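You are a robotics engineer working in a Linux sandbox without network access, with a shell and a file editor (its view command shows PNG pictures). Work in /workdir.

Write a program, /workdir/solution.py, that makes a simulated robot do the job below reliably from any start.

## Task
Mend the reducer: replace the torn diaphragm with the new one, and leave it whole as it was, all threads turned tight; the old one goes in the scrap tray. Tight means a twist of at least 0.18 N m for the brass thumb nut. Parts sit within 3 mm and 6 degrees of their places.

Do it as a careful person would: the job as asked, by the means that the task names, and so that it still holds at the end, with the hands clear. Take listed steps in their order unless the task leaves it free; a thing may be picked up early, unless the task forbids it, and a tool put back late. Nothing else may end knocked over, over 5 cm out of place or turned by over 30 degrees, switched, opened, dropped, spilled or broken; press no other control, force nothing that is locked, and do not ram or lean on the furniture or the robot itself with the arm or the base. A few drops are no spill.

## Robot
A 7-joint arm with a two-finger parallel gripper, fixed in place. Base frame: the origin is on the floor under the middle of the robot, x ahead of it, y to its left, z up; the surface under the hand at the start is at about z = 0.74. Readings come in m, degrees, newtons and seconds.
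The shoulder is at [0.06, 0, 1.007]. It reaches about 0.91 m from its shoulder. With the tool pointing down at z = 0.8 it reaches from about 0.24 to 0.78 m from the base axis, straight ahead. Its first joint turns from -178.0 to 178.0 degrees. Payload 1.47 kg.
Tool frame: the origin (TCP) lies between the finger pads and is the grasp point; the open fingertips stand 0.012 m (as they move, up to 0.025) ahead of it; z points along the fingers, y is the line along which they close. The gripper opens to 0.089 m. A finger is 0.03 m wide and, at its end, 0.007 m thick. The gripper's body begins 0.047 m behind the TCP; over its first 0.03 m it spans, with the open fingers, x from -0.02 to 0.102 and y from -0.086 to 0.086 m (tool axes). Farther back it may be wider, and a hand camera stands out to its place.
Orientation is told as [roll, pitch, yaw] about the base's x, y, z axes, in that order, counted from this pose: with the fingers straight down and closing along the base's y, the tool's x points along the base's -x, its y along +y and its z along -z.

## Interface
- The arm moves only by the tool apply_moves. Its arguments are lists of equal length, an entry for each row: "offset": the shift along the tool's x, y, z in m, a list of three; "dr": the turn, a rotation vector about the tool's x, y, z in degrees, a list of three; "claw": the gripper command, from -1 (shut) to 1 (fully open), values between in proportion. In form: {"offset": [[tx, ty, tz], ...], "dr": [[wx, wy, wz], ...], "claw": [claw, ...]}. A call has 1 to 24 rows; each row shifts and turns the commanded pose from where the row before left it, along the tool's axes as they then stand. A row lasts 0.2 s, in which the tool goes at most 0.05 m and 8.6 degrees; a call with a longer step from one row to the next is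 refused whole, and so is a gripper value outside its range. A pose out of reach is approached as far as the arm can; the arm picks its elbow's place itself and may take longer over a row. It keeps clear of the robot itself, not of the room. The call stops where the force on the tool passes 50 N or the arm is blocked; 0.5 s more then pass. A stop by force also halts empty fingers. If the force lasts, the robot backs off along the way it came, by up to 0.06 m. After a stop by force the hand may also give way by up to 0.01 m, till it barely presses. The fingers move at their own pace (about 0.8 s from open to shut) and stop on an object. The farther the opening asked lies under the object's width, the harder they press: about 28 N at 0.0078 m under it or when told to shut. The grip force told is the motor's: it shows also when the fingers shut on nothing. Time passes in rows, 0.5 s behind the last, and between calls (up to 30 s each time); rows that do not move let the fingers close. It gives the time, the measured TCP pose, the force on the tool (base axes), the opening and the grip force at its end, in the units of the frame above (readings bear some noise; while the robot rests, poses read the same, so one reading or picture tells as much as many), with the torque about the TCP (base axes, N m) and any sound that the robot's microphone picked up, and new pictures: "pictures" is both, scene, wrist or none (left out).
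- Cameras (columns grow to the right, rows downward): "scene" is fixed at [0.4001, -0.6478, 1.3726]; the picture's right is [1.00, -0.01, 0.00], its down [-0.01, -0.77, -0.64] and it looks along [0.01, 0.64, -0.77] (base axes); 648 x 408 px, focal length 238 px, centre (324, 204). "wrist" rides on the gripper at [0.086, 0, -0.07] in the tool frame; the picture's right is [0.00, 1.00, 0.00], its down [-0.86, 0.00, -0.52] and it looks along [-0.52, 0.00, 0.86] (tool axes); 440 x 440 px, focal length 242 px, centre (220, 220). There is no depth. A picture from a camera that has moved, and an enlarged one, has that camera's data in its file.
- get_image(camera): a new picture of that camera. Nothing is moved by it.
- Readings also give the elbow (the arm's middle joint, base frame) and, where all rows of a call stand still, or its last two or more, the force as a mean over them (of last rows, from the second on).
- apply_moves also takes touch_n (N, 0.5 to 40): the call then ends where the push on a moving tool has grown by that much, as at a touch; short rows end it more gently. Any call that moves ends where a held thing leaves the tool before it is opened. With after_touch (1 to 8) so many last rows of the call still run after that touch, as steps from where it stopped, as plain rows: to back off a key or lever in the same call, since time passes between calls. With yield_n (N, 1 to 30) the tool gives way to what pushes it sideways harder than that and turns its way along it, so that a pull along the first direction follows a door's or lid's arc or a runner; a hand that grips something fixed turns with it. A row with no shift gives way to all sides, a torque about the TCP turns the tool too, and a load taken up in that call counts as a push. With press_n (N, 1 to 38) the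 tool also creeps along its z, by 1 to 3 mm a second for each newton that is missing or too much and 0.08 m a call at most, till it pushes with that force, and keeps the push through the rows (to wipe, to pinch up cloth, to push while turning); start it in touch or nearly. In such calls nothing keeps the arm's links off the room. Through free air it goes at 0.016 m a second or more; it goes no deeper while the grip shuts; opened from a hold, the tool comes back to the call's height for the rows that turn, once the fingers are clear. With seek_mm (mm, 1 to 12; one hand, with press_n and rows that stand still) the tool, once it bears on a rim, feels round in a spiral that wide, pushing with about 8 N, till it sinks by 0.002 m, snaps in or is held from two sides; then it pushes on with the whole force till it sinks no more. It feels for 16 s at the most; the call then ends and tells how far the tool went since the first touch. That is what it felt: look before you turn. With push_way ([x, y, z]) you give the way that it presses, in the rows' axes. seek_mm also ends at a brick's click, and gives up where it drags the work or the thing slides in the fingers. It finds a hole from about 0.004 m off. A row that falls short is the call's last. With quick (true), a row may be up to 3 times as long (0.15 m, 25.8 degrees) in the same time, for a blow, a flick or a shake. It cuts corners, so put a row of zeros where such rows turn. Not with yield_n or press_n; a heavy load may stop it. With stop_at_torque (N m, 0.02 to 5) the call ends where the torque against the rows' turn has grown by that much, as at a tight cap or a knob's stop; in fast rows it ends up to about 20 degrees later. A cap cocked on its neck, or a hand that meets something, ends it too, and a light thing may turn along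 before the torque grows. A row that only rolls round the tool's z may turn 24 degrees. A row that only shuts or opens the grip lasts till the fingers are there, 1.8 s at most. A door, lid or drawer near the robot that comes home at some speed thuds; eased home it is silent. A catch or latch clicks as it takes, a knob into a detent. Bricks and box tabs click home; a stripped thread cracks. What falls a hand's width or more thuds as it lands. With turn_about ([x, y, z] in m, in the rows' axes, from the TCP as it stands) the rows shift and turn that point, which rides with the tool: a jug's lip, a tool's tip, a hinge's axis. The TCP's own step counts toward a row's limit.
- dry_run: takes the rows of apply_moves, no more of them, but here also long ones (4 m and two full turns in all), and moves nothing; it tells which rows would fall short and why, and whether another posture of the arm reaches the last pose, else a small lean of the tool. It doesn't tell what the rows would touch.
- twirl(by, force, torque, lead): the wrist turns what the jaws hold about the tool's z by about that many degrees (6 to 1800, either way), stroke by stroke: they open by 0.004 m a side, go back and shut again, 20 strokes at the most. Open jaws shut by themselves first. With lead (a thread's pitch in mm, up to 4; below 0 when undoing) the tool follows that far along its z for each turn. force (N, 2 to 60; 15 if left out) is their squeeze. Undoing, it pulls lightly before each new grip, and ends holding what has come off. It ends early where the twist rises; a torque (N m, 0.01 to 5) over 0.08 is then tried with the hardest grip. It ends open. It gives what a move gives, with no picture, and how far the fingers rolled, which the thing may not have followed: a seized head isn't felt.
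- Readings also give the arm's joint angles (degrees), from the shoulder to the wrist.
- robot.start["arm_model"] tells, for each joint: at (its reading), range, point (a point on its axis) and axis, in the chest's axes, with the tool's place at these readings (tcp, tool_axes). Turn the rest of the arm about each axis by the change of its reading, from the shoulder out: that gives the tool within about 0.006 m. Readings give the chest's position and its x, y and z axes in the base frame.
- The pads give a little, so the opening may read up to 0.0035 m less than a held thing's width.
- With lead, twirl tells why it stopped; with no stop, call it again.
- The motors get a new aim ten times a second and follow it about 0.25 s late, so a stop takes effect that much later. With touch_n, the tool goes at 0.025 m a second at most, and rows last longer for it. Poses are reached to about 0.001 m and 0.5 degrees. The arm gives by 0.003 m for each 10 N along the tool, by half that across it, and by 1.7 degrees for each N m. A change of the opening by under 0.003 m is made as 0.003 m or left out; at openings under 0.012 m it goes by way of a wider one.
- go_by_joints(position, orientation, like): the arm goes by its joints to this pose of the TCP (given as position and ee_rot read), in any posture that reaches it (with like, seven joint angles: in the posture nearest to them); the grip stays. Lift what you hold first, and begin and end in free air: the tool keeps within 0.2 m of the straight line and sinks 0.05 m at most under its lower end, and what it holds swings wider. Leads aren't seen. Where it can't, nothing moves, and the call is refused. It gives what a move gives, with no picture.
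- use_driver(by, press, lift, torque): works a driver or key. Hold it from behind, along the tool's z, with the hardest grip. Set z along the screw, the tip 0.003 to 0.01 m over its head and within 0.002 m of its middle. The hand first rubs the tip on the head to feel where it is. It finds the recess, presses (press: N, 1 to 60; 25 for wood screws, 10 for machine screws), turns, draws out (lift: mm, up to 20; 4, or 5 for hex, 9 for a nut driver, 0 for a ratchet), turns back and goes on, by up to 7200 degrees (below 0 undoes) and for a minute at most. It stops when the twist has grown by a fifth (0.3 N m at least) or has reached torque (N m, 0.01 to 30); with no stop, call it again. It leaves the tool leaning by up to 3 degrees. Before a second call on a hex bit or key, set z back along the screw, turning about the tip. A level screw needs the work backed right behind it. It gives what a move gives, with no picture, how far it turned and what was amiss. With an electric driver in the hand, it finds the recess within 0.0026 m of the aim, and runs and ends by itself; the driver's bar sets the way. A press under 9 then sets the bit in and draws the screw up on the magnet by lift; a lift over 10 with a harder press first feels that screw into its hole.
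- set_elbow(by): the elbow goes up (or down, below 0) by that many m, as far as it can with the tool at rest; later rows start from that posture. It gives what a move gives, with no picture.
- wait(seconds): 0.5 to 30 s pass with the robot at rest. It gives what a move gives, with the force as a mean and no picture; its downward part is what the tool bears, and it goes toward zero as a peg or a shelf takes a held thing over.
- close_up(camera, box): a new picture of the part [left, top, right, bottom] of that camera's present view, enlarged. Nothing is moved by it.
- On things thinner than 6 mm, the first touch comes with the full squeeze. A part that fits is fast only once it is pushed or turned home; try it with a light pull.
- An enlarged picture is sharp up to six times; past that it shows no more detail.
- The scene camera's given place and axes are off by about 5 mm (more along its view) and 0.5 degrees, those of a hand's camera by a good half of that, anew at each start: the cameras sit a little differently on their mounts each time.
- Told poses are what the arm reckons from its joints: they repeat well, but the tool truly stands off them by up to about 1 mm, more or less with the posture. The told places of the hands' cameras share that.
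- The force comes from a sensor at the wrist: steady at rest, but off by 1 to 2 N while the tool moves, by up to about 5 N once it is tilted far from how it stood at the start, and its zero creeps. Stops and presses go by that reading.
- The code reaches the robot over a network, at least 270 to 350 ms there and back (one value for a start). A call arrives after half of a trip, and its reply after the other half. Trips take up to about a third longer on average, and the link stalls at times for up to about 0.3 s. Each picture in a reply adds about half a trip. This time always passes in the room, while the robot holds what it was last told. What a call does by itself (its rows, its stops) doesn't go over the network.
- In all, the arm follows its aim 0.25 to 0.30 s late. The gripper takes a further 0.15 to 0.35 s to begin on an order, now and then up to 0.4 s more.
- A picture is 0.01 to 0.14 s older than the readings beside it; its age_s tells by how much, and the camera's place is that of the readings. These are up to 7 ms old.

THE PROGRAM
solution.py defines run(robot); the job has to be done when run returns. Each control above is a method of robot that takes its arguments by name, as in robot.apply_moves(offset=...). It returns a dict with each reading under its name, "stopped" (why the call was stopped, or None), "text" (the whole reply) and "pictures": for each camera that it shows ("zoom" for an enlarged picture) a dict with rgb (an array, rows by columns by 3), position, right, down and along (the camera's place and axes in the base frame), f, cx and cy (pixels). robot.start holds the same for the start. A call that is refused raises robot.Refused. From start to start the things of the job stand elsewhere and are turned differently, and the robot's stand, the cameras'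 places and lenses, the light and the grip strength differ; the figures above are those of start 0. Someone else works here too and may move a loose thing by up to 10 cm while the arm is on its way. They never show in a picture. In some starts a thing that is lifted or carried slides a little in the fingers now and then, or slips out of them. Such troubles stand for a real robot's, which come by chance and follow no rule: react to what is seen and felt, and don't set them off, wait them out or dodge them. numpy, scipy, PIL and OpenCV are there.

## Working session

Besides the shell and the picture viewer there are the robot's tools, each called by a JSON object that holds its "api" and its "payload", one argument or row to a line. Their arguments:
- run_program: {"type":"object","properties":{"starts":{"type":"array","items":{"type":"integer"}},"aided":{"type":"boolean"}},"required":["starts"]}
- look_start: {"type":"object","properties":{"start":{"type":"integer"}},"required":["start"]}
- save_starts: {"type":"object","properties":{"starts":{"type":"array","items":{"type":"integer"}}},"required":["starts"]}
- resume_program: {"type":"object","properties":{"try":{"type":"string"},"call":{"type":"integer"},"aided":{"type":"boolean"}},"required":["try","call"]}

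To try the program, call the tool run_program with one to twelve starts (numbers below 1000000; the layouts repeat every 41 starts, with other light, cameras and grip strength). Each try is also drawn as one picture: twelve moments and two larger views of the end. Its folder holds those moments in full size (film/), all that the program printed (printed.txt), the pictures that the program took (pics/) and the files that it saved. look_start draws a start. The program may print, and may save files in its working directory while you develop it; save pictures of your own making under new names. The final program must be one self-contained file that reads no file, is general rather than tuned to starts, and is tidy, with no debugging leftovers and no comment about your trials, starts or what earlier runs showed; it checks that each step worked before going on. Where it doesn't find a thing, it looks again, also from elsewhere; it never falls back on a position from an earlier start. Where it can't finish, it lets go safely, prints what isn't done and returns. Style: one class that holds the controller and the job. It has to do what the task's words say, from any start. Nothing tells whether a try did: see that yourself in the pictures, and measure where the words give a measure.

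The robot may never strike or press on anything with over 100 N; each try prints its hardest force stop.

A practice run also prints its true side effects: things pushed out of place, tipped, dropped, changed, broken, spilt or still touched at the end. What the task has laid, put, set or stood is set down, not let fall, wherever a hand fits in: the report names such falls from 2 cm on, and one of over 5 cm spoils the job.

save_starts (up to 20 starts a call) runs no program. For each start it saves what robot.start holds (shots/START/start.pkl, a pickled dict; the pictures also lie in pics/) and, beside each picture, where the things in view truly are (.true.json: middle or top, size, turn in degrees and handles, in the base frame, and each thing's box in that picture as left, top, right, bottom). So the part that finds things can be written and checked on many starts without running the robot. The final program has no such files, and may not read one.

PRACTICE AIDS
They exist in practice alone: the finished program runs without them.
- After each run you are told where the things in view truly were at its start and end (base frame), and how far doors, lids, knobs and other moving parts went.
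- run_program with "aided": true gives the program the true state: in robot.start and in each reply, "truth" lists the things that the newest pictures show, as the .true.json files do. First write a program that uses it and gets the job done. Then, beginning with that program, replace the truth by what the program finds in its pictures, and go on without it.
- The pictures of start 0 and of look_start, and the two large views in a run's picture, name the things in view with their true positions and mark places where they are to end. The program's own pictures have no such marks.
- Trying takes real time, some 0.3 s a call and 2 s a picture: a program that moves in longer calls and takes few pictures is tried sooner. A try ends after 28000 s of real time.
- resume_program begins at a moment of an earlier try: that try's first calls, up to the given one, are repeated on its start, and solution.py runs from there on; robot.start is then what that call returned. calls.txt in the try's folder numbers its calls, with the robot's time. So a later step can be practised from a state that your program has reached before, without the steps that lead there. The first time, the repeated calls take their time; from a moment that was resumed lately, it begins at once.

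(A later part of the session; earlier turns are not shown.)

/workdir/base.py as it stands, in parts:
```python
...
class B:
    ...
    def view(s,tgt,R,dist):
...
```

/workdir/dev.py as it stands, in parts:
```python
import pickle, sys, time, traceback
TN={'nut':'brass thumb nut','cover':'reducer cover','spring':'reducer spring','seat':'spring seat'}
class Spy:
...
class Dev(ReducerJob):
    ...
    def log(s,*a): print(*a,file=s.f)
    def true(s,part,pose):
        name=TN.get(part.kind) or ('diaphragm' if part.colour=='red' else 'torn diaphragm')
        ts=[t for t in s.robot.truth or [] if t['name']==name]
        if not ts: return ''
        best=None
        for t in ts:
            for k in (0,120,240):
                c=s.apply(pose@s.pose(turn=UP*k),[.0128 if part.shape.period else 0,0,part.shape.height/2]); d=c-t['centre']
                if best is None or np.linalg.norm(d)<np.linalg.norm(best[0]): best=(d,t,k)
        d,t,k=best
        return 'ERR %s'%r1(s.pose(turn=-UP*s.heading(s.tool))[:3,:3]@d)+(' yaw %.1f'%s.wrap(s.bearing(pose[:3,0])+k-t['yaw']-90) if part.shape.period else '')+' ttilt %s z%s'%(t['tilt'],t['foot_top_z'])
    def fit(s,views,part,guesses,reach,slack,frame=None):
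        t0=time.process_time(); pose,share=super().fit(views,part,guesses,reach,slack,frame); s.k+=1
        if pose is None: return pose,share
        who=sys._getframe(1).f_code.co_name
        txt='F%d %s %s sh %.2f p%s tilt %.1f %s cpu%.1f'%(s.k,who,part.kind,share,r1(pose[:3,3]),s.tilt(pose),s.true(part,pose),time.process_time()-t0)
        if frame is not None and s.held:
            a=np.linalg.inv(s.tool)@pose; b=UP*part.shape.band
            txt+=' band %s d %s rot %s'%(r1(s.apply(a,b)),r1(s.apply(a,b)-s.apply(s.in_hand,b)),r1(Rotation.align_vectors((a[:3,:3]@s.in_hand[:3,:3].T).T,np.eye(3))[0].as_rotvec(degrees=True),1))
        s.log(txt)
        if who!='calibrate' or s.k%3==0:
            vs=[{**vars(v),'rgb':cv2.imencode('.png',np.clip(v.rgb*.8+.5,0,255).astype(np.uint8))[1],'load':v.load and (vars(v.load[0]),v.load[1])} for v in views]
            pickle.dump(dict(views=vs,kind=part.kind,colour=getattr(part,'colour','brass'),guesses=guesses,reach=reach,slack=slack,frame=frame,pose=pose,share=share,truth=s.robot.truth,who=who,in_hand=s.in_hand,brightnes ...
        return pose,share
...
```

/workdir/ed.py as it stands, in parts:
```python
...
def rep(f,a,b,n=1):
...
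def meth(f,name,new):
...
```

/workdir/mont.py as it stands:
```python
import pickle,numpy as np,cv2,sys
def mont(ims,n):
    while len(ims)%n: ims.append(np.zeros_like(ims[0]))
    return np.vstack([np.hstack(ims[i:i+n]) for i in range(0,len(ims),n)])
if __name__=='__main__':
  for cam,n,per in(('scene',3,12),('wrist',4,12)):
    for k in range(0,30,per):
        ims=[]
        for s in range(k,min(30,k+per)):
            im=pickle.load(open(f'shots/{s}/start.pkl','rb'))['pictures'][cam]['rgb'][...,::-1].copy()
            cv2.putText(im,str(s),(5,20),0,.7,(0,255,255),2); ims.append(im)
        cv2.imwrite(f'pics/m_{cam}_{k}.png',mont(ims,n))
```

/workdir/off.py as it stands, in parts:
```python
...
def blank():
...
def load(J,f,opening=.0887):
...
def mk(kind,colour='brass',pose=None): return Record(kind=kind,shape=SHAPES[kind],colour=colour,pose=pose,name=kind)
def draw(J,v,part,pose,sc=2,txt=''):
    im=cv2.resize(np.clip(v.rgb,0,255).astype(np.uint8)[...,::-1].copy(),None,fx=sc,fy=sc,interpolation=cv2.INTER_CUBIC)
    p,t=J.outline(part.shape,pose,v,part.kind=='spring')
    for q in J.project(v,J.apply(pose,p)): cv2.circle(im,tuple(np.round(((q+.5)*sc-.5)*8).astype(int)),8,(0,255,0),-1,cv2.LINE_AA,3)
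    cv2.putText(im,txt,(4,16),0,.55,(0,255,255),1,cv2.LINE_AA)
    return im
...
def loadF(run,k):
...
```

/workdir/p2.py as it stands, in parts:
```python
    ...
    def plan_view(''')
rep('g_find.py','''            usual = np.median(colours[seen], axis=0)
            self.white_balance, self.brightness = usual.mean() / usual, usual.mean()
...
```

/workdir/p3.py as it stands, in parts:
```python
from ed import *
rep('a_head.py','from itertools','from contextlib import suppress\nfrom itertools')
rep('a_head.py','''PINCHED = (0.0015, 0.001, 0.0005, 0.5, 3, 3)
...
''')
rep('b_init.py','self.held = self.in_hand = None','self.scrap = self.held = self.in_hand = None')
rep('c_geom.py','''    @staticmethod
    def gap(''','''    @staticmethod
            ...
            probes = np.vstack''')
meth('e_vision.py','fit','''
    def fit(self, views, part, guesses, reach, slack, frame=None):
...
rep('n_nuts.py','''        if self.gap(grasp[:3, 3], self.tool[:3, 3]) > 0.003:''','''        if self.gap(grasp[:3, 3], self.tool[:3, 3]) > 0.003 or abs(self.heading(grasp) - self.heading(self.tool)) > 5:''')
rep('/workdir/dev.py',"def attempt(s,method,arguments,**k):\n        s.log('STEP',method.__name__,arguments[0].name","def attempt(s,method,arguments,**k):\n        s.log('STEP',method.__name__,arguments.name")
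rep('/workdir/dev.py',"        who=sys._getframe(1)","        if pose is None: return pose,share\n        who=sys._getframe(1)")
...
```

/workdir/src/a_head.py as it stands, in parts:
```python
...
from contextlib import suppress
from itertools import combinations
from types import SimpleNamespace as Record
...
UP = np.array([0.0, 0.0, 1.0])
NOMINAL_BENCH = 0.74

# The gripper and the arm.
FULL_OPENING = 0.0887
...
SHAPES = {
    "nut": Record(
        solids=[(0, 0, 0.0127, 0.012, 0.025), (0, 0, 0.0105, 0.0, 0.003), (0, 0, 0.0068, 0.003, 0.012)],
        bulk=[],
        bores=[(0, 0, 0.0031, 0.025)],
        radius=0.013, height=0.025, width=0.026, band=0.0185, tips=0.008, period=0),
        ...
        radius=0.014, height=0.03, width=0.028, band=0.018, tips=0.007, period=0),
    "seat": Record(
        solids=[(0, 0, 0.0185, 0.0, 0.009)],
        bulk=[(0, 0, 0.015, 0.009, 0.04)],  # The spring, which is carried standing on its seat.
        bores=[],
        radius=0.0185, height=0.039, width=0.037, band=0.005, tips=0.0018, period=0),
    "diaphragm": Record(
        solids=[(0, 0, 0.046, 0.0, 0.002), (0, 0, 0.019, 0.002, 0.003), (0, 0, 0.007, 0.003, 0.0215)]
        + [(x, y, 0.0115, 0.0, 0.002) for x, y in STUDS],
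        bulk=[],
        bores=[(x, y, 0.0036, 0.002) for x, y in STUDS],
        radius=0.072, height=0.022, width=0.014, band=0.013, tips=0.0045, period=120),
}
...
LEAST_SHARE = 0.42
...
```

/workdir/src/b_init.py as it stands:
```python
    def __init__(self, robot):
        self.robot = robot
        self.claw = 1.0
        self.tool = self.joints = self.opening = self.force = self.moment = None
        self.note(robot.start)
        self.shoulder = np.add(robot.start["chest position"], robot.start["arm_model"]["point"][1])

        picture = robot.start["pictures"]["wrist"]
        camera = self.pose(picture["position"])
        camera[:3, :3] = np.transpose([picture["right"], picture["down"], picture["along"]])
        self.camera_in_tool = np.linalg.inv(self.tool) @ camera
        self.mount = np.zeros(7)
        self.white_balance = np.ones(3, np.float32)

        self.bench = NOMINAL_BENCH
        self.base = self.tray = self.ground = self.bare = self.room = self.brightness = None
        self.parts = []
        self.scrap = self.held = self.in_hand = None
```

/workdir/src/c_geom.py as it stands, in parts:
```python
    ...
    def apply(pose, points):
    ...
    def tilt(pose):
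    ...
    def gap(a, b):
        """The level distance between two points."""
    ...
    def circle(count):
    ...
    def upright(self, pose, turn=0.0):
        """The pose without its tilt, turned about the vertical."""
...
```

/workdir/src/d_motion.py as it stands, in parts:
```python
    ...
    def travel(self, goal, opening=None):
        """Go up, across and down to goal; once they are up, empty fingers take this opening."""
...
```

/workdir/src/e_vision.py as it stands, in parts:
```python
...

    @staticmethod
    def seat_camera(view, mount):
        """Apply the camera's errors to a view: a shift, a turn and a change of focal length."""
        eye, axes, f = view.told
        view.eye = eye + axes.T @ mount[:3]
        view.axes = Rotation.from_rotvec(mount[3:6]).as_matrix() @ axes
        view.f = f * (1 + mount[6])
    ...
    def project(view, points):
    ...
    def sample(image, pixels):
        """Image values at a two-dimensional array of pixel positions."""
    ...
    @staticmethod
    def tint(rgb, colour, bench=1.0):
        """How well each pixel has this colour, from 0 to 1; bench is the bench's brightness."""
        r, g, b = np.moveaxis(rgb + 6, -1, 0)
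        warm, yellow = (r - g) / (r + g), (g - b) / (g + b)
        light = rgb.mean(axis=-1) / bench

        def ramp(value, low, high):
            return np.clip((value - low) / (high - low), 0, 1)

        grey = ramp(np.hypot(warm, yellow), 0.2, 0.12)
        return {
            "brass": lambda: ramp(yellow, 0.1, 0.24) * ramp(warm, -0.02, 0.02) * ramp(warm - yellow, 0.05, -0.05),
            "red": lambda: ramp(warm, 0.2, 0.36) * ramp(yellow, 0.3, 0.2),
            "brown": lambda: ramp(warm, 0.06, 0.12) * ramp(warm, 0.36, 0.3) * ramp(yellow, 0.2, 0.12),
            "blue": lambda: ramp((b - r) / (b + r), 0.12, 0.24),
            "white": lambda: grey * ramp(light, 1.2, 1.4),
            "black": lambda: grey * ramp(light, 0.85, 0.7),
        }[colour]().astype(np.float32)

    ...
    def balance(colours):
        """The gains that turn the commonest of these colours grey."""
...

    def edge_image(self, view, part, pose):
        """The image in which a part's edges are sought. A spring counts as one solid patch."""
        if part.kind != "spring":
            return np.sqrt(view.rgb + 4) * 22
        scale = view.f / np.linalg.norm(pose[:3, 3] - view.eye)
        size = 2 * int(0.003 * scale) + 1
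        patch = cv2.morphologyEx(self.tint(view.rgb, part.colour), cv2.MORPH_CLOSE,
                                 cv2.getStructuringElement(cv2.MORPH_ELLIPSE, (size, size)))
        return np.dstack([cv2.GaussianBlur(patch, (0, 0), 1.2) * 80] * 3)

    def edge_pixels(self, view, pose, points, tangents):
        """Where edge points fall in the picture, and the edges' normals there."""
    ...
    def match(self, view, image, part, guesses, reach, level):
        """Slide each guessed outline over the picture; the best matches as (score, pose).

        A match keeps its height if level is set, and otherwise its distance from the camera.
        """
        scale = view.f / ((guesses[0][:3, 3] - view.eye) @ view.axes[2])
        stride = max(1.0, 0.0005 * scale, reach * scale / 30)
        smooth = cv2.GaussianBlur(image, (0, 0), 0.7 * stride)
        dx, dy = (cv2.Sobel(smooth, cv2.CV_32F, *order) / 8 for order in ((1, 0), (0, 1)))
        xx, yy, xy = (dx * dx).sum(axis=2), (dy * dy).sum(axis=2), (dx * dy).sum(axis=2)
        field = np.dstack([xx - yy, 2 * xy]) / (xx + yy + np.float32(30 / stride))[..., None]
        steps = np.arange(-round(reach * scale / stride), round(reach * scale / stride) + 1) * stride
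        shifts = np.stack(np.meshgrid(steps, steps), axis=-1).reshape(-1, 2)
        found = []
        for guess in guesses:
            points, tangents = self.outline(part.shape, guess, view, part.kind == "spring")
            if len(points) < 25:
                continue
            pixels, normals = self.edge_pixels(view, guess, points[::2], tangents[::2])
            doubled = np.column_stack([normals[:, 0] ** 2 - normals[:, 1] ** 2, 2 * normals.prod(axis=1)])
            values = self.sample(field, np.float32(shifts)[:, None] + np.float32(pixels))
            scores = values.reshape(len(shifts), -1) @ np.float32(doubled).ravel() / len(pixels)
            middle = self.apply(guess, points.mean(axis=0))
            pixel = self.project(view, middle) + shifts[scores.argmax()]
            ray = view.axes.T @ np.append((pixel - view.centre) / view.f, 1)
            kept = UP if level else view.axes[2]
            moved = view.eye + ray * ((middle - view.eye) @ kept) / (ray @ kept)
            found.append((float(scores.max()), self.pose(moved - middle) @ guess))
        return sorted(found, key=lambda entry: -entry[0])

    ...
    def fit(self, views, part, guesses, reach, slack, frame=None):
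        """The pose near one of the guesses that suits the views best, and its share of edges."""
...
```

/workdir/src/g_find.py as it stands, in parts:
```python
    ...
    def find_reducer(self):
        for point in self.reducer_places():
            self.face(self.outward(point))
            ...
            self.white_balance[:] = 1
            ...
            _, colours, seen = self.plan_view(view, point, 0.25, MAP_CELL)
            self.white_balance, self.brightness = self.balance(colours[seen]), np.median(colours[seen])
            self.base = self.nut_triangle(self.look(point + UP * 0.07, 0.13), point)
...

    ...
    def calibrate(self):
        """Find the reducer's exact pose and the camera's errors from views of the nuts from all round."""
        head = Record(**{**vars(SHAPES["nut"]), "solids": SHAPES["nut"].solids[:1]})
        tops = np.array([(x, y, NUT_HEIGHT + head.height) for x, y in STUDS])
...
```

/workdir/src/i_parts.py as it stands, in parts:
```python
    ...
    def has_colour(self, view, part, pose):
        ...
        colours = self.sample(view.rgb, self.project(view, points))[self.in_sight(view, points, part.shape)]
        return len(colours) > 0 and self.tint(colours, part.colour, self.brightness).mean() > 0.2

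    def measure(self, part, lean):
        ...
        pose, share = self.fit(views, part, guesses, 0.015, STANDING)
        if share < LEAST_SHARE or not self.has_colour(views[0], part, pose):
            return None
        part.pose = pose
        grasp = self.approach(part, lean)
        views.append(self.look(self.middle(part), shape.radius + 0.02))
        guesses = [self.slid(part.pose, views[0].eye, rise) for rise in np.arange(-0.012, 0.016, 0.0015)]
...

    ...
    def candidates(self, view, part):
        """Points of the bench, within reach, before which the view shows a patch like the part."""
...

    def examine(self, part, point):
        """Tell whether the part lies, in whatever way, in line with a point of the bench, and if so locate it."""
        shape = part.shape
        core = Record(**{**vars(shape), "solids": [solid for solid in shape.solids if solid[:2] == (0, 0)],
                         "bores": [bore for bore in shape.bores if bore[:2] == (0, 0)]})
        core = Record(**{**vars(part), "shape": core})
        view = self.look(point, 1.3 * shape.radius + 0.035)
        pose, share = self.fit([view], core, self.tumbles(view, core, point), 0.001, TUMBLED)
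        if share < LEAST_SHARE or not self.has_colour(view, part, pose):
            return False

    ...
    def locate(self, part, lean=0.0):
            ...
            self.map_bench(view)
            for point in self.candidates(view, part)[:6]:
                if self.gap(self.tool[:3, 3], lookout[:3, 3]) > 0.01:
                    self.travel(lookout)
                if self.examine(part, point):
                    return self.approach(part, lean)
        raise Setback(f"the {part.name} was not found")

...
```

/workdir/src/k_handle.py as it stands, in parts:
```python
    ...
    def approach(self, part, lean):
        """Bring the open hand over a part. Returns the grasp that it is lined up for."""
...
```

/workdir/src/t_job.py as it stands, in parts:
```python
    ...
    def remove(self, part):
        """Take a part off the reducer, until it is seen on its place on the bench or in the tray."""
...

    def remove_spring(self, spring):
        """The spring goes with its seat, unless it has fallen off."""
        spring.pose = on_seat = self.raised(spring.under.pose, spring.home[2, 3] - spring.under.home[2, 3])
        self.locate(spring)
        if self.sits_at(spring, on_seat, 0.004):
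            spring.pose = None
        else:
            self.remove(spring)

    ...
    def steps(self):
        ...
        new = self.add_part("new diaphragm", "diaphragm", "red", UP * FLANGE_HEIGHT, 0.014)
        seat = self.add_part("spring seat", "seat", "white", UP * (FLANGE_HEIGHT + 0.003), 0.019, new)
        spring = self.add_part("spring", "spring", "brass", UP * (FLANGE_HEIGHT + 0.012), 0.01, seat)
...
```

View /workdir/pics/a.png

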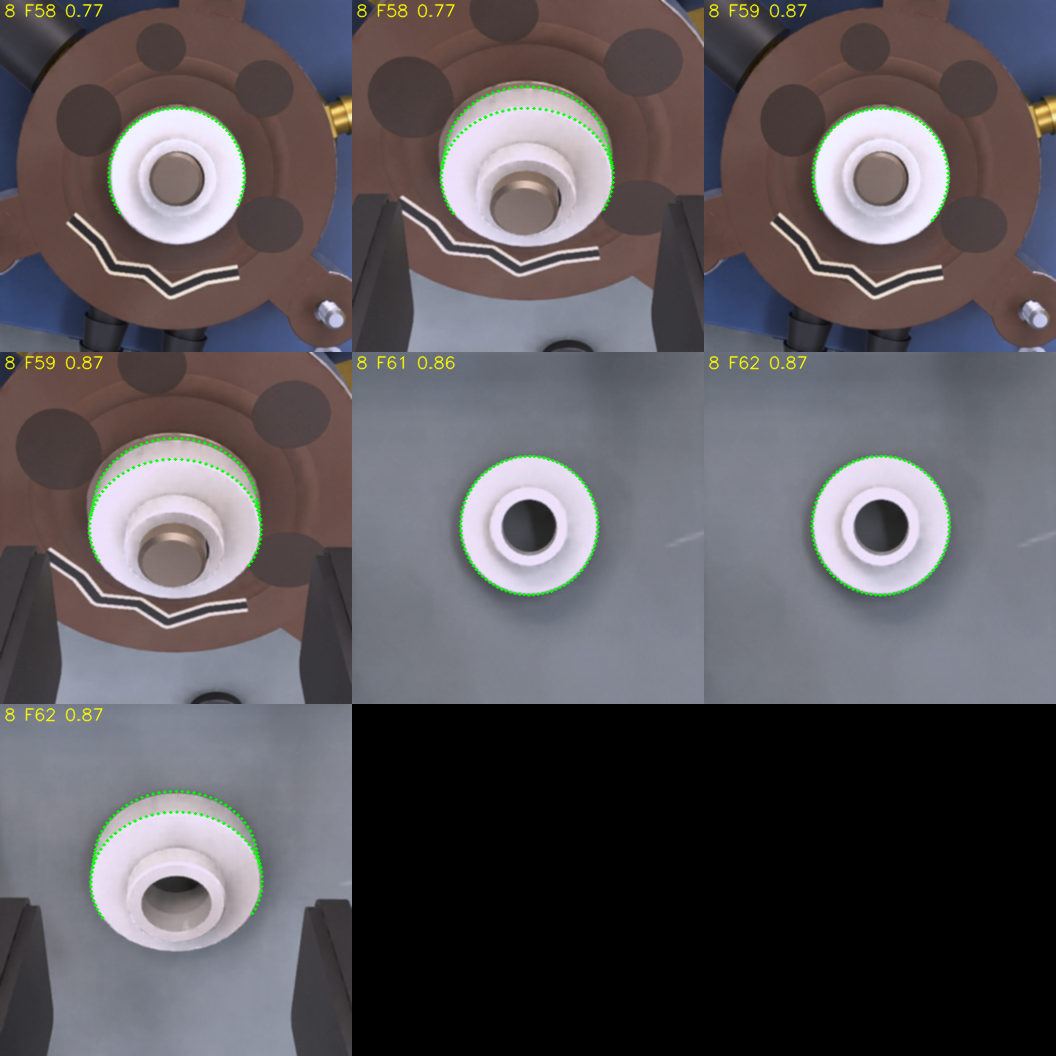

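```bash
cd /workdir && cat > e9.py <<'EOF'
from ed import *
rep('a_head.py','''    "seat": Record(
        solids=[(0, 0, 0.0185, 0.0, 0.009)],
        bulk=[(0, 0, 0.015, 0.009, 0.04)],  # The spring, which is carried standing on its seat.
        bores=[],
        radius=0.0185, height=0.039, width=0.037, band=0.005, tips=0.0018, period=0),
''','''    "seat": Record(
        solids=[(0, 0, 0.0185, 0.0, 0.009), (0, 0, 0.0105, 0.009, 0.015)],
        bulk=[],
        bores=[(0, 0, 0.0074, 0.015)],
        radius=0.0185, height=0.015, width=0.037, band=0.005, tips=0.0018, period=0),
    "seat with spring": Record(
        solids=[(0, 0, 0.0185, 0.0, 0.009), (0, 0, 0.0138, 0.01, 0.038)],
        bulk=[],
        bores=[],
        radius=0.0185, height=0.039, width=0.037, band=0.005, tips=0.0018, period=0),
''')
rep('e_vision.py','part.kind == "spring"','"spring" in part.kind',0)
meth('e_vision.py','edge_image','''
    def edge_image(self, view, part, pose):
        """The image in which a part's edges are sought. A spring is blacked out as one solid patch."""
        image = np.full_like(view.rgb, 80) if part.kind == "spring" else np.sqrt(view.rgb + 4) * 22
        if "spring" in part.kind:
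            size = 2 * int(0.003 * view.f / np.linalg.norm(pose[:3, 3] - view.eye)) + 1
            patch = cv2.morphologyEx(self.tint(view.rgb, "brass"), cv2.MORPH_CLOSE,
                                     cv2.getStructuringElement(cv2.MORPH_ELLIPSE, (size, size)))
            image *= 1 - cv2.GaussianBlur(patch, (0, 0), 1.2)[..., None]
        return image
''')
rep('i_parts.py','''    def examine(self, part, point):
        """Tell whether the part lies, in whatever way, in line with a point of the bench, and if so locate it."""
''','''    def examine(self, part, point):
        """The pose of the part if it lies, in whatever way, in line with a point of the bench; else None."""
''')
rep('i_parts.py','''not self.has_colour(view, part, pose):
            return False''','''not self.has_colour(view, part, pose):
            return None''')
rep('i_parts.py','''        if share < LEAST_SHARE or not self.has_colour(views[0], part, pose):
            return False
        part.pose, part.astray = pose, False
        return True
''','''        return pose if share > LEAST_SHARE and self.has_colour(views[0], part, pose) else None
''')
rep('i_parts.py','''            for point in self.candidates(view, part)[:6]:
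                if self.gap(self.tool[:3, 3], lookout[:3, 3]) > 0.01:
                    self.travel(lookout)
                if self.examine(part, point):
                    return self.approach(part, lean)
''','''            kinds = [part.kind] + ["seat"] * (part.kind == "seat with spring")
            for point, kind in product(self.candidates(view, part)[:6], kinds):
                if self.gap(self.tool[:3, 3], lookout[:3, 3]) > 0.01:
                    self.travel(lookout)
                pose = self.examine(self.altered(part, kind=kind, shape=SHAPES[kind]), point)
                if pose is not None:
                    part.kind, part.shape, part.pose, part.astray = kind, SHAPES[kind], pose, False
                    return self.approach(part, lean)
''')
rep('i_parts.py','''        core = Record(**{**vars(shape), "solids": [solid for solid in shape.solids if solid[:2] == (0, 0)],
                         "bores": [bore for bore in shape.bores if bore[:2] == (0, 0)]})
        core = Record(**{**vars(part), "shape": core})
''','''        solids, bores = ([ring for ring in rings if ring[:2] == (0, 0)] for rings in (shape.solids, shape.bores))
        core = self.altered(part, shape=self.altered(shape, solids=solids, bores=bores))
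''')
rep('g_find.py','''Record(**{**vars(SHAPES["nut"]), "solids": SHAPES["nut"].solids[:1]})''','''self.altered(SHAPES["nut"], solids=SHAPES["nut"].solids[:1])''')
rep('c_geom.py','''    @staticmethod
    def pose(''','''    @staticmethod
    def altered(record, **changes):
        return Record(**{**vars(record), **changes})

    @staticmethod
    def pose(''')
rep('a_head.py','import combinations','import combinations, product')
rep('t_job.py','"spring seat", "seat",','"spring seat", "seat with spring",')
rep('/workdir/dev.py',"'seat':'spring seat'","'seat':'spring seat','seat with spring':'spring seat'")
rep('/workdir/dev.py',"0,part.shape.height/2])","0,.0075 if 'seat' in part.kind else part.shape.height/2])")
EOF
python3 e9.py; cat > t6.py <<'EOF'
from off import *
import re,sys
J=blank(); ims=[]
for run in ('019_start22','019_start11'):
    L=[l for l in open(f'runs/{run}/log.txt') if re.match(r'F\d+ \w+ seat',l)]
    for l in L:
        k=int(l.split()[0][1:]); d=loadF(run,k); p=mk('seat with spring','white')
        for v in d.views:
            if v.load: v.load=(p.shape,v.load[1])
        if d.who=='settle': d.guesses=[J.upright(pose)]
        pose,sh=J.fit(d.views,p,d.guesses,d.reach,d.slack,d.frame)
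        print(run,k,d.who,'%.2f'%sh,np.round(pose[:3,3]*1000,1),'%.1f'%J.tilt(pose),'| old %.2f'%d.share,np.round(d.pose[:3,3]*1000,1),re.search(r'z\[.*?\]',l).group())
        if run[-2:]=='22' and k in(55,59,93,91): ims+= [draw(J,v,p,pose,.8,f'{k} {sh:.2f}') for v in d.views]
cv2.imwrite('pics/a.png',mont(ims,3))
EOF
python3 t6.py
```

```text
019_start22 54 measure 1.00 [659.5  51.4 799.9] 0.0 | old 0.99 [660.3  51.3 801. ] z[0.801, 0.816]
019_start22 55 measure 1.00 [659.4  51.3 800.5] 0.1 | old 0.85 [658.2  51.1 796.5] z[0.801, 0.816]
019_start22 56 measure 0.99 [659.5  51.5 803.8] 0.0 | old 0.98 [660.3  51.5 805.4] z[0.801, 0.816]
019_start22 57 measure 0.96 [659.4  51.4 800.5] 0.1 | old 0.83 [659.3  51.2 800.3] z[0.801, 0.816]
019_start22 58 settle 0.95 [659.4  51.4 800.5] 0.0 | old 0.84 [659.3  51.4 800.4] z[0.801, 0.816]
019_start22 59 check_grip 0.87 [525.2 236.8 753.1] 0.4 | old 0.88 [522.8 235.6 754. ] z[0.753, 0.769]
019_start22 60 measure 0.51 [533.  240.7 757.5] 0.0 | old 1.00 [533.7 239.7 745.8] z[0.74, 0.755]
019_start22 61 measure 0.84 [533.5 239.8 739.3] 1.5 | old 0.78 [533.4 239.9 739.5] z[0.74, 0.755]
019_start22 62 settle 0.75 [533.8 240.3 739.3] 0.0 | old 0.78 [533.6 239.9 739.6] z[0.74, 0.755]
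019_start22 90 measure 0.76 [534.1 240.  746.1] 0.0 | old 1.00 [533.8 239.8 739.3] z[0.74, 0.755]
019_start22 91 measure 0.82 [533.5 239.9 739.4] 1.5 | old 0.73 [533.4 240.  739.6] z[0.74, 0.755]
019_start22 92 settle 0.69 [533.9 240.4 739.8] 0.0 | old 0.76 [533.7 240.  739.8] z[0.74, 0.755]
019_start22 93 check_grip 0.89 [660.3  50.7 831.7] 2.3 | old 0.95 [660.9  50.8 831.2] z[0.832, 0.848]
019_start22 94 check_grip 0.88 [659.8  51.  825.4] 3.0 | old 0.86 [660.3  51.1 825.3] z[0.826, 0.843]
019_start22 95 measure 0.90 [660.5  50.9 799.4] 0.0 | old 1.00 [660.4  50.9 799.6] z[0.801, 0.816]
019_start22 96 measure 0.97 [660.2  50.9 800.2] 1.1 | old 0.84 [660.2  50.9 800.7] z[0.801, 0.816]
019_start22 97 settle 0.88 [660.6  50.9 800.1] 0.0 | old 0.81 [660.4  50.9 800.8] z[0.801, 0.816]
019_start11 54 measure 0.88 [ 537.8 -395.1  801. ] 0.0 | old 0.99 [ 538.  -395.1  801.2] z[0.801, 0.816]
019_start11 55 measure 0.95 [ 538.1 -395.4  801.3] 1.0 | old 0.91 [ 538.2 -395.5  801.5] z[0.801, 0.816]
019_start11 56 settle 0.90 [ 537.7 -395.2  800.9] 0.0 | old 0.82 [ 538.  -395.2  801.3] z[0.801, 0.816]
019_start11 57 check_grip 0.84 [ 618.9 -210.2  754.1] 1.3 | old 0.92 [ 619.3 -210.4  754.1] z[0.754, 0.769]
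019_start11 58 measure 0.79 [ 617.4 -210.7  747.6] 0.0 | old 1.00 [ 617.2 -210.7  740.6] z[0.74, 0.755]
019_start11 59 measure 0.90 [ 617.5 -210.7  741.1] 1.8 | old 0.75 [ 617.1 -210.5  740.5] z[0.74, 0.755]
019_start11 60 settle 0.78 [ 617.  -210.4  740.8] 0.0 | old 0.72 [ 617.2 -210.6  740.7] z[0.74, 0.755]
019_start11 88 measure 0.80 [ 617.3 -210.5  747.6] 0.0 | old 1.00 [ 617.2 -210.6  740.5] z[0.74, 0.755]
019_start11 89 measure 0.89 [ 617.5 -210.6  740.7] 1.8 | old 0.91 [ 617.5 -210.5  740.6] z[0.74, 0.755]
019_start11 90 settle 0.78 [ 616.9 -210.2  740.3] 0.0 | old 0.79 [ 617.2 -210.5  740.6] z[0.74, 0.755]
019_start11 91 check_grip 0.95 [ 540.1 -394.3  831.6] 2.1 | old 0.80 [ 540.3 -394.7  831.4] z[0.83, 0.846]
019_start11 92 check_grip 0.92 [ 539.1 -395.5  826. ] 1.3 | old 0.85 [ 539.4 -395.9  825.4] z[0.824, 0.841]
019_start11 93 measure 0.88 [ 538.  -396.   801.8] 0.0 | old 0.95 [ 538.  -396.1  801.9] z[0.801, 0.816]
019_start11 94 measure 0.97 [ 538.2 -396.1  801.4] 1.1 | old 0.89 [ 539.4 -396.8  803.6] z[0.801, 0.816]
019_start11 95 settle 0.88 [ 538.  -395.8  801.2] 0.0 | old 0.59 [ 538.9 -396.8  800. ] z[0.801, 0.816]
```

View /workdir/pics/a.png

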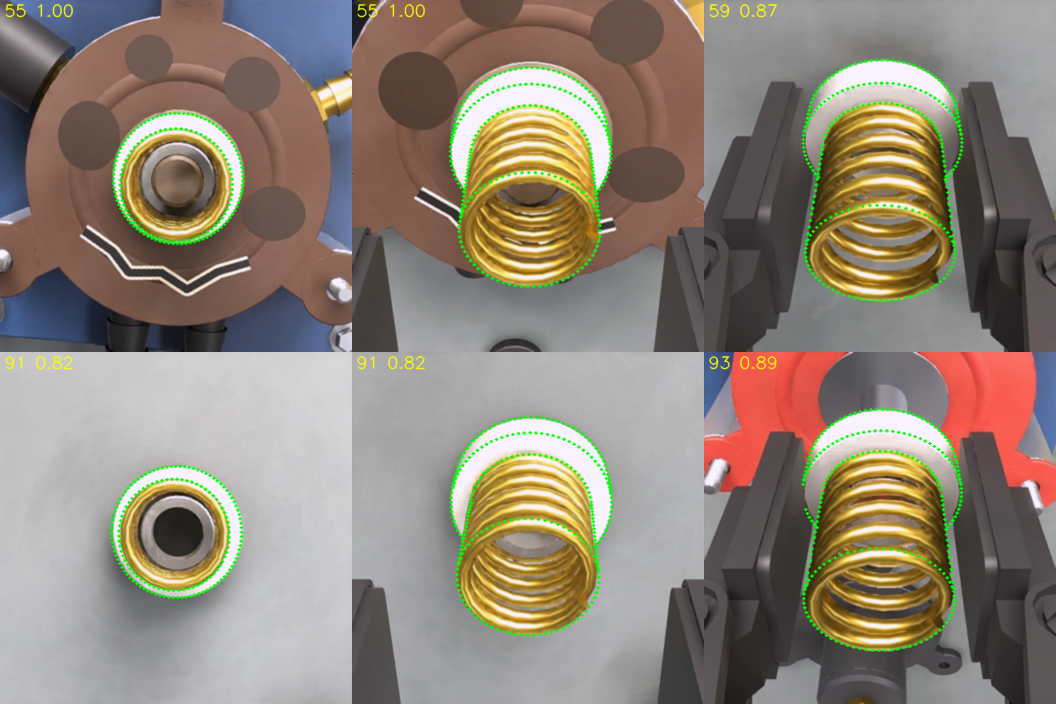

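```bash
cd /workdir && sed -i "s/part.kind=='spring')/'spring' in part.kind)/" off.py && cat > t7.py <<'EOF'
from off import *
import re,sys,os
J=blank()
for run in sorted(glob.glob('runs/01[679]_*')):
    run=run[5:]; out=[]; seen={}
    for l in open(f'runs/{run}/log.txt'):
        m=re.match(r'F(\d+) measure (seat|cover|diaphragm)',l)
        if not m: continue
        d=loadF(run,int(m.group(1)))
        if len(d.views)>1: continue
        v=d.views[0]; sh=d.part.shape; _,_,r,b,t=sh.solids[0]
        c=J.sample(v.rgb,J.project(v,J.apply(d.pose,.9*r*J.circle(36)+UP*t)[None]))[0]
        br=getattr(d,'brightness',None)
        if d.pose[2,3]<.743: seen.setdefault('bench',[]).append(int(np.median(v.rgb[[5,-5]])))
        seen.setdefault(d.colour,[]).append(int(np.median(c)))
    print(run,br and int(br),{k:(min(v),max(v)) for k,v in seen.items() if k in('bench','white','black')})
b=[]
for f in sorted(glob.glob('shots/*/start.pkl')):
    d=pickle.load(open(f,'rb')); b.append(int(np.median(d['pictures']['wrist']['rgb'][:200])))
print(sorted(b))
EOF
python3 t7.py
```

```text
016_start0 103 {'black': (73, 78), 'bench': (135, 166), 'white': (228, 237)}
016_start1 95 {'black': (55, 62), 'bench': (105, 127), 'white': (196, 210)}
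016_start2 93 {'black': (74, 83), 'bench': (126, 145), 'white': (224, 235)}
016_start3 99 {'black': (64, 156), 'bench': (93, 141)}
016_start4 156 {'black': (84, 93), 'bench': (120, 172), 'white': (234, 246)}
016_start5 138 {'black': (81, 95), 'bench': (141, 165), 'white': (248, 258)}
017_start10 138 {}
017_start11 138 {}
017_start12 98 {'black': (71, 78), 'bench': (101, 135), 'white': (203, 243)}
017_start13 136 {'black': (83, 91), 'bench': (146, 161), 'white': (250, 251)}
017_start14 125 {'black': (77, 77), 'bench': (106, 187), 'white': (52, 225)}
017_start15 94 {'black': (77, 89), 'bench': (126, 150), 'white': (215, 232)}
017_start16 116 {'black': (68, 84), 'bench': (107, 150), 'white': (216, 235)}
017_start17 100 {'black': (76, 88), 'bench': (142, 155), 'white': (238, 243)}
017_start6 102 {'black': (79, 91), 'bench': (143, 168), 'white': (237, 248)}
017_start7 101 {'black': (81, 86), 'bench': (148, 162), 'white': (252, 253)}
017_start8 117 {'black': (80, 93), 'bench': (118, 170), 'white': (232, 241)}
017_start9 115 {'black': (70, 77), 'bench': (123, 141), 'white': (220, 256)}
019_start11 119 {'black': (77, 83), 'bench': (145, 171), 'white': (238, 247)}
019_start22 131 {'black': (86, 104), 'bench': (147, 207), 'white': (242, 242)}
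[101, 110, 112, 117, 123, 128, 130, 133, 133, 134, 135, 138, 139, 140, 141, 142, 142, 143, 143, 147, 150, 150, 152, 152, 158, 159, 162, 170, 174, 187]
```

```bash
cd /workdir && cat > e9.py <<'EOF'
from ed import *
rep('e_vision.py','def tint(rgb, colour, bench=1.0):','def tint(rgb, colour, bench=USUAL_BRIGHTNESS):')
rep('e_vision.py','ramp(light, 1.2, 1.4)','ramp(light, 1.1, 1.3)')
rep('e_vision.py','ramp(light, 0.85, 0.7)','ramp(light, 0.9, 0.72)')
rep('a_head.py','NOMINAL_BENCH = 0.74\n','NOMINAL_BENCH = 0.74\nUSUAL_BRIGHTNESS = 148\n')
rep('b_init.py',' = self.brightness','')
rep('g_find.py','self.white_balance, self.brightness = self.balance(colours[seen]), np.median(colours[seen])','self.white_balance = self.balance(colours[seen])')
rep('i_parts.py',', self.brightness','')
rep('/workdir/dev.py',',brightness=s.brightness','')
meth('t_job.py','remove_spring','''
    def remove_spring(self, spring):
        """The spring goes with its seat, unless it has fallen off."""
        if "spring" not in spring.under.kind:
            if spring.pose is None:
                spring.pose, spring.astray = spring.under.pose, True
            self.remove(spring)
''')
EOF
python3 e9.py; grep -n brightness src/* dev.py; ./mk.sh; cat > S.sh <<'EOF'
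#!/bin/bash
# summary of a run
for d in /workdir/runs/$1_*; do echo "== $(basename $d) $(grep ^CAL $d/log.txt | sed 's/.* r /r /' | tr '\n' ' ') $(grep ^END $d/log.txt) examine:$(grep -c ' examine ' $d/log.txt) low:$(grep -E '^F[0-9]+ (measure|settle|check_grip) (nut|cover|seat|spring)' $d/log.txt | grep -E 'sh 0\.[0-5]' | cut -d' ' -f1 | tr '\n' ' ')"; grep -E "^(SETBACK|SLIP|NOCOL|DROP)" $d/log.txt | cut -c1-150; done
EOF
chmod +x S.sh
```

```text
src/e_vision.py:71:        """How well each pixel has this colour, from 0 to 1; bench is the bench's brightness."""
1547 solution.py
```

{"api": "run_program", "payload": {
  "starts": [7,10,14,3,17,15],
  "aided": true
}}

```text
start 7: the program ran to its end; ended at 1446 s after 643 calls; force stops 0; side effects: none; picture: runs/020_start7/film.png
truly, at the start (base frame, m): diaphragm middle [0.534, 0.355, 0.751], turned 121.0 degrees; reducer cover middle [0.673, 0.2, 0.827], turned -90.0 degrees; brass thumb nut middle [0.72, 0.2, 0.817], turned -90.0 degrees; brass thumb nut middle [0.63, 0.252, 0.817], turned -90.0 degrees; brass thumb nut middle [0.63, 0.148, 0.817], turned -90.0 degrees; torn diaphragm middle [0.673, 0.2, 0.809], turned -90.0 degrees; scrap top [0.708, -0.026, 0.744], turned -89.0 degrees
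truly, at the end (base frame, m): diaphragm middle [0.654, 0.189, 0.809], turned 150.0 degrees; reducer cover middle [0.673, 0.2, 0.827], turned -90.0 degrees; brass thumb nut middle [0.72, 0.2, 0.817], turned 99.0 degrees; brass thumb nut middle [0.63, 0.252, 0.817], turned 105.0 degrees; brass thumb nut middle [0.63, 0.148, 0.817], turned 104.0 degrees; torn diaphragm middle [0.714, -0.041, 0.755], turned -108.0 degrees; scrap top [0.708, -0.026, 0.744], turned -89.0 degrees; scrap tray middle [0.708, -0.026, 0.757], turned -89.0 degrees; reducer leaflet middle [0.978, 0.275, 0.873], turned -82.0 degrees
truly, parts that move: brown carton left top flap turns from 90 (shut) to 0 (open) degrees: 0 at the start, 0 to 0 on the way, 0 at the end
The far thumb nut is tightened to 0.32 N m.
The left thumb nut is tightened to 0.27 N m.
The right thumb nut is tightened to 0.32 N m.
The diaphragm is replaced and the reducer is whole and tight.

start 10: the program ran to its end; ended at 1402 s after 645 calls; force stops 0; side effects: none; picture: runs/020_start10/film.png
truly, at the start (base frame, m): diaphragm middle [0.598, 0.191, 0.751], turned 55.0 degrees; reducer cover middle [0.673, 0.0, 0.827], turned -90.0 degrees; brass thumb nut middle [0.72, 0.0, 0.817], turned -90.0 degrees; brass thumb nut middle [0.63, 0.052, 0.817], turned -90.0 degrees; brass thumb nut middle [0.63, -0.052, 0.817], turned -90.0 degrees; torn diaphragm middle [0.673, 0.0, 0.809], turned -90.0 degrees; scrap top [0.724, -0.195, 0.744], turned -75.0 degrees
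truly, at the end (base frame, m): diaphragm middle [0.653, 0.011, 0.809], turned 30.0 degrees; reducer cover middle [0.673, 0.001, 0.827], turned -90.0 degrees; brass thumb nut middle [0.72, 0.0, 0.817], turned 112.0 degrees; brass thumb nut middle [0.63, 0.052, 0.817], turned 116.0 degrees; brass thumb nut middle [0.63, -0.052, 0.817], turned 107.0 degrees; torn diaphragm middle [0.74, -0.21, 0.755], turned -107.0 degrees; scrap top [0.724, -0.195, 0.744], turned -75.0 degrees; scrap tray middle [0.724, -0.195, 0.757], turned -75.0 degrees; reducer leaflet middle [0.988, -0.079, 0.873], turned -88.0 degrees; temperature sensor middle [0.64, 0.384, 0.765], turned -90.0 degrees
The far thumb nut is tightened to 0.31 N m.
The left thumb nut is tightened to 0.30 N m.
The right thumb nut is tightened to 0.33 N m.
The diaphragm is replaced and the reducer is whole and tight.

start 14: the program ran to its end; ended at 1400 s after 663 calls; force stops 0; side effects: none; picture: runs/020_start14/film.png
truly, at the start (base frame, m): diaphragm middle [0.553, 0.171, 0.751], turned -81.0 degrees; reducer cover middle [0.673, 0.0, 0.827], turned -90.0 degrees; brass thumb nut middle [0.72, 0.0, 0.817], turned -90.0 degrees; brass thumb nut middle [0.63, 0.052, 0.817], turned -90.0 degrees; brass thumb nut middle [0.63, -0.052, 0.817], turned -90.0 degrees; torn diaphragm middle [0.673, 0.0, 0.809], turned -90.0 degrees; scrap top [0.696, -0.203, 0.744], turned -96.0 degrees
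truly, at the end (base frame, m): diaphragm middle [0.674, 0.0, 0.809], turned -90.0 degrees; reducer cover middle [0.673, -0.001, 0.827], turned -90.0 degrees; brass thumb nut middle [0.72, 0.0, 0.817], turned 112.0 degrees; brass thumb nut middle [0.63, 0.052, 0.817], turned 119.0 degrees; brass thumb nut middle [0.63, -0.052, 0.817], turned 108.0 degrees; torn diaphragm middle [0.697, -0.212, 0.755], turned -108.0 degrees; scrap top [0.696, -0.203, 0.744], turned -96.0 degrees; scrap tray middle [0.696, -0.203, 0.757], turned -96.0 degrees; reducer leaflet middle [1.013, -0.056, 0.873], turned -109.0 degrees; temperature sensor middle [0.64, 0.384, 0.765], turned -90.0 degrees
truly, parts that move: brown carton front top flap turns from 90 (shut) to 0 (open) degrees: 0 at the start, 0 to 0 on the way, 0 at the end
The far thumb nut is tightened to 0.28 N m.
The left thumb nut is tightened to 0.27 N m.
The right thumb nut is tightened to 0.33 N m.
The diaphragm is replaced and the reducer is whole and tight.

start 3: the program ran to its end; ended at 1619 s after 731 calls; force stops 0; side effects: none; picture: runs/020_start3/film.png
truly, at the start (base frame, m): diaphragm middle [0.741, 0.184, 0.751], turned 56.0 degrees; reducer cover middle [0.723, 0.0, 0.827], turned -90.0 degrees; brass thumb nut middle [0.77, 0.0, 0.817], turned -90.0 degrees; brass thumb nut middle [0.68, 0.052, 0.817], turned -90.0 degrees; brass thumb nut middle [0.68, -0.052, 0.817], turned -90.0 degrees; scrap top [0.811, -0.219, 0.744], turned -92.0 degrees
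truly, at the end (base frame, m): diaphragm middle [0.703, 0.011, 0.809], turned 30.0 degrees; reducer cover middle [0.723, 0.0, 0.827], turned -90.0 degrees; brass thumb nut middle [0.77, 0.0, 0.817], turned -27.0 degrees; brass thumb nut middle [0.68, 0.052, 0.817], turned 116.0 degrees; brass thumb nut middle [0.68, -0.052, 0.817], turned 107.0 degrees; torn diaphragm middle [0.814, -0.229, 0.755], turned -106.0 degrees; scrap top [0.811, -0.219, 0.744], turned -92.0 degrees; scrap tray middle [0.811, -0.219, 0.757], turned -92.0 degrees; reducer leaflet middle [1.055, -0.088, 0.873], turned -80.0 degrees
truly, parts that move: brown carton back top flap turns from 90 (shut) to 0 (open) degrees: 0 at the start, 0 to 0 on the way, 0 at the end; brown carton front top flap turns from 90 (shut) to 0 (open) degrees: 0 at the start, 0 to 0 on the way, 0 at the end; brown carton left top flap turns from 90 (shut) to 0 (open) degrees: 0 at the start, 0 to 0 on the way, 0 at the end
The far thumb nut is tightened to 0.34 N m.
The left thumb nut is tightened to 0.30 N m.
The right thumb nut is tightened to 0.30 N m.
The diaphragm is replaced and the reducer is whole and tight.

start 17: the program ran to its end; ended at 1456 s after 663 calls; force stops 0; side effects: none; picture: runs/020_start17/film.png
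truly, at the start (base frame, m): diaphragm middle [0.404, -0.311, 0.751], turned -160.0 degrees; reducer cover middle [0.476, -0.476, 0.827], turned -135.0 degrees; brass thumb nut middle [0.509, -0.509, 0.817], turned -135.0 degrees; brass thumb nut middle [0.482, -0.409, 0.817], turned -135.0 degrees; brass thumb nut middle [0.409, -0.482, 0.817], turned -135.0 degrees; scrap top [0.333, -0.626, 0.744], turned -125.0 degrees; temperature sensor middle [0.724, -0.181, 0.765], turned -135.0 degrees; plunger middle [0.751, -0.154, 0.757], turned -135.0 degrees; plunger middle [0.778, -0.127, 0.757], turned -135.0 degrees; plunger middle [0.805, -0.1, 0.757], turned -135.0 degrees
truly, at the end (base frame, m): diaphragm middle [0.476, -0.476, 0.809], turned -135.0 degrees; reducer cover middle [0.476, -0.476, 0.827], turned -135.0 degrees; brass thumb nut middle [0.509, -0.509, 0.817], turned 64.0 degrees; brass thumb nut middle [0.482, -0.409, 0.817], turned 67.0 degrees; brass thumb nut middle [0.409, -0.482, 0.817], turned 57.0 degrees; torn diaphragm middle [0.331, -0.646, 0.755], turned -153.0 degrees; scrap top [0.333, -0.626, 0.744], turned -125.0 degrees; scrap tray middle [0.333, -0.626, 0.757], turned -125.0 degrees; reducer leaflet middle [0.755, -0.612, 0.873], turned -134.0 degrees
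The far thumb nut is tightened to 0.28 N m.
The left thumb nut is tightened to 0.26 N m.
The right thumb nut is tightened to 0.25 N m.
The diaphragm is replaced and the reducer is whole and tight.

start 15: the program ran to its end; ended at 1793 s after 781 calls; force stops 0; side effects: none; picture: runs/020_start15/film.png
truly, at the start (base frame, m): diaphragm middle [0.273, 0.473, 0.751], turned -30.0 degrees; reducer cover middle [0.476, 0.547, 0.827], turned -45.0 degrees; brass thumb nut middle [0.509, 0.58, 0.817], turned -45.0 degrees; brass thumb nut middle [0.409, 0.553, 0.817], turned -45.0 degrees; brass thumb nut middle [0.482, 0.48, 0.817], turned -45.0 degrees; torn diaphragm middle [0.476, 0.547, 0.809], turned -45.0 degrees; scrap top [0.583, 0.367, 0.744], turned -46.0 degrees
truly, at the end (base frame, m): diaphragm middle [0.475, 0.546, 0.809], turned -45.0 degrees; reducer cover middle [0.476, 0.546, 0.827], turned -45.0 degrees; brass thumb nut middle [0.509, 0.58, 0.817], turned 31.0 degrees; brass thumb nut middle [0.409, 0.553, 0.817], turned 162.0 degrees; brass thumb nut middle [0.482, 0.48, 0.817], turned 160.0 degrees; torn diaphragm middle [0.595, 0.361, 0.755], turned -64.0 degrees; scrap top [0.583, 0.367, 0.744], turned -46.0 degrees; scrap tray middle [0.583, 0.367, 0.757], turned -46.0 degrees; reducer leaflet middle [0.587, 0.818, 0.873], turned -40.0 degrees; temperature sensor middle [0.181, 0.795, 0.765], turned -45.0 degrees
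Trying again: the new diaphragm slipped out of the fingers.
Trying again: the new diaphragm slipped out of the fingers.
The far thumb nut is tightened to 0.27 N m.
The left thumb nut is tightened to 0.26 N m.
The right thumb nut is tightened to 0.31 N m.
The diaphragm is replaced and the reducer is whole and tight.
```

```bash
cd /workdir; ./S.sh 020
```

```text
== 020_start10 r 0.600  END t 1401.8 examine:6 low:
== 020_start14 r 0.601  END t 1399.6 examine:9 low:F60 F91 
== 020_start15 r 0.673  END t 1793.1 examine:9 low:
SLIP new diaphragm at [-130.0, 58.1, 50.7] ERR [-7.1, 3.0, 50.3] yaw 120.9 ttilt 0 z[0.74, 0.762]
SETBACK the new diaphragm slipped out of the fingers call 397
SLIP new diaphragm at [-67.4, 29.9, 82.2] ERR [-7.3, -31.5, 68.8] yaw 119.4 ttilt 13 z[0.739, 0.789]
SETBACK the new diaphragm slipped out of the fingers call 412
== 020_start17 r 0.619  END t 1456.1 examine:3 low:
== 020_start3 r 0.650  END t 1618.5 examine:3 low:
== 020_start7 r 0.632  END t 1446.2 examine:6 low:F97 
```

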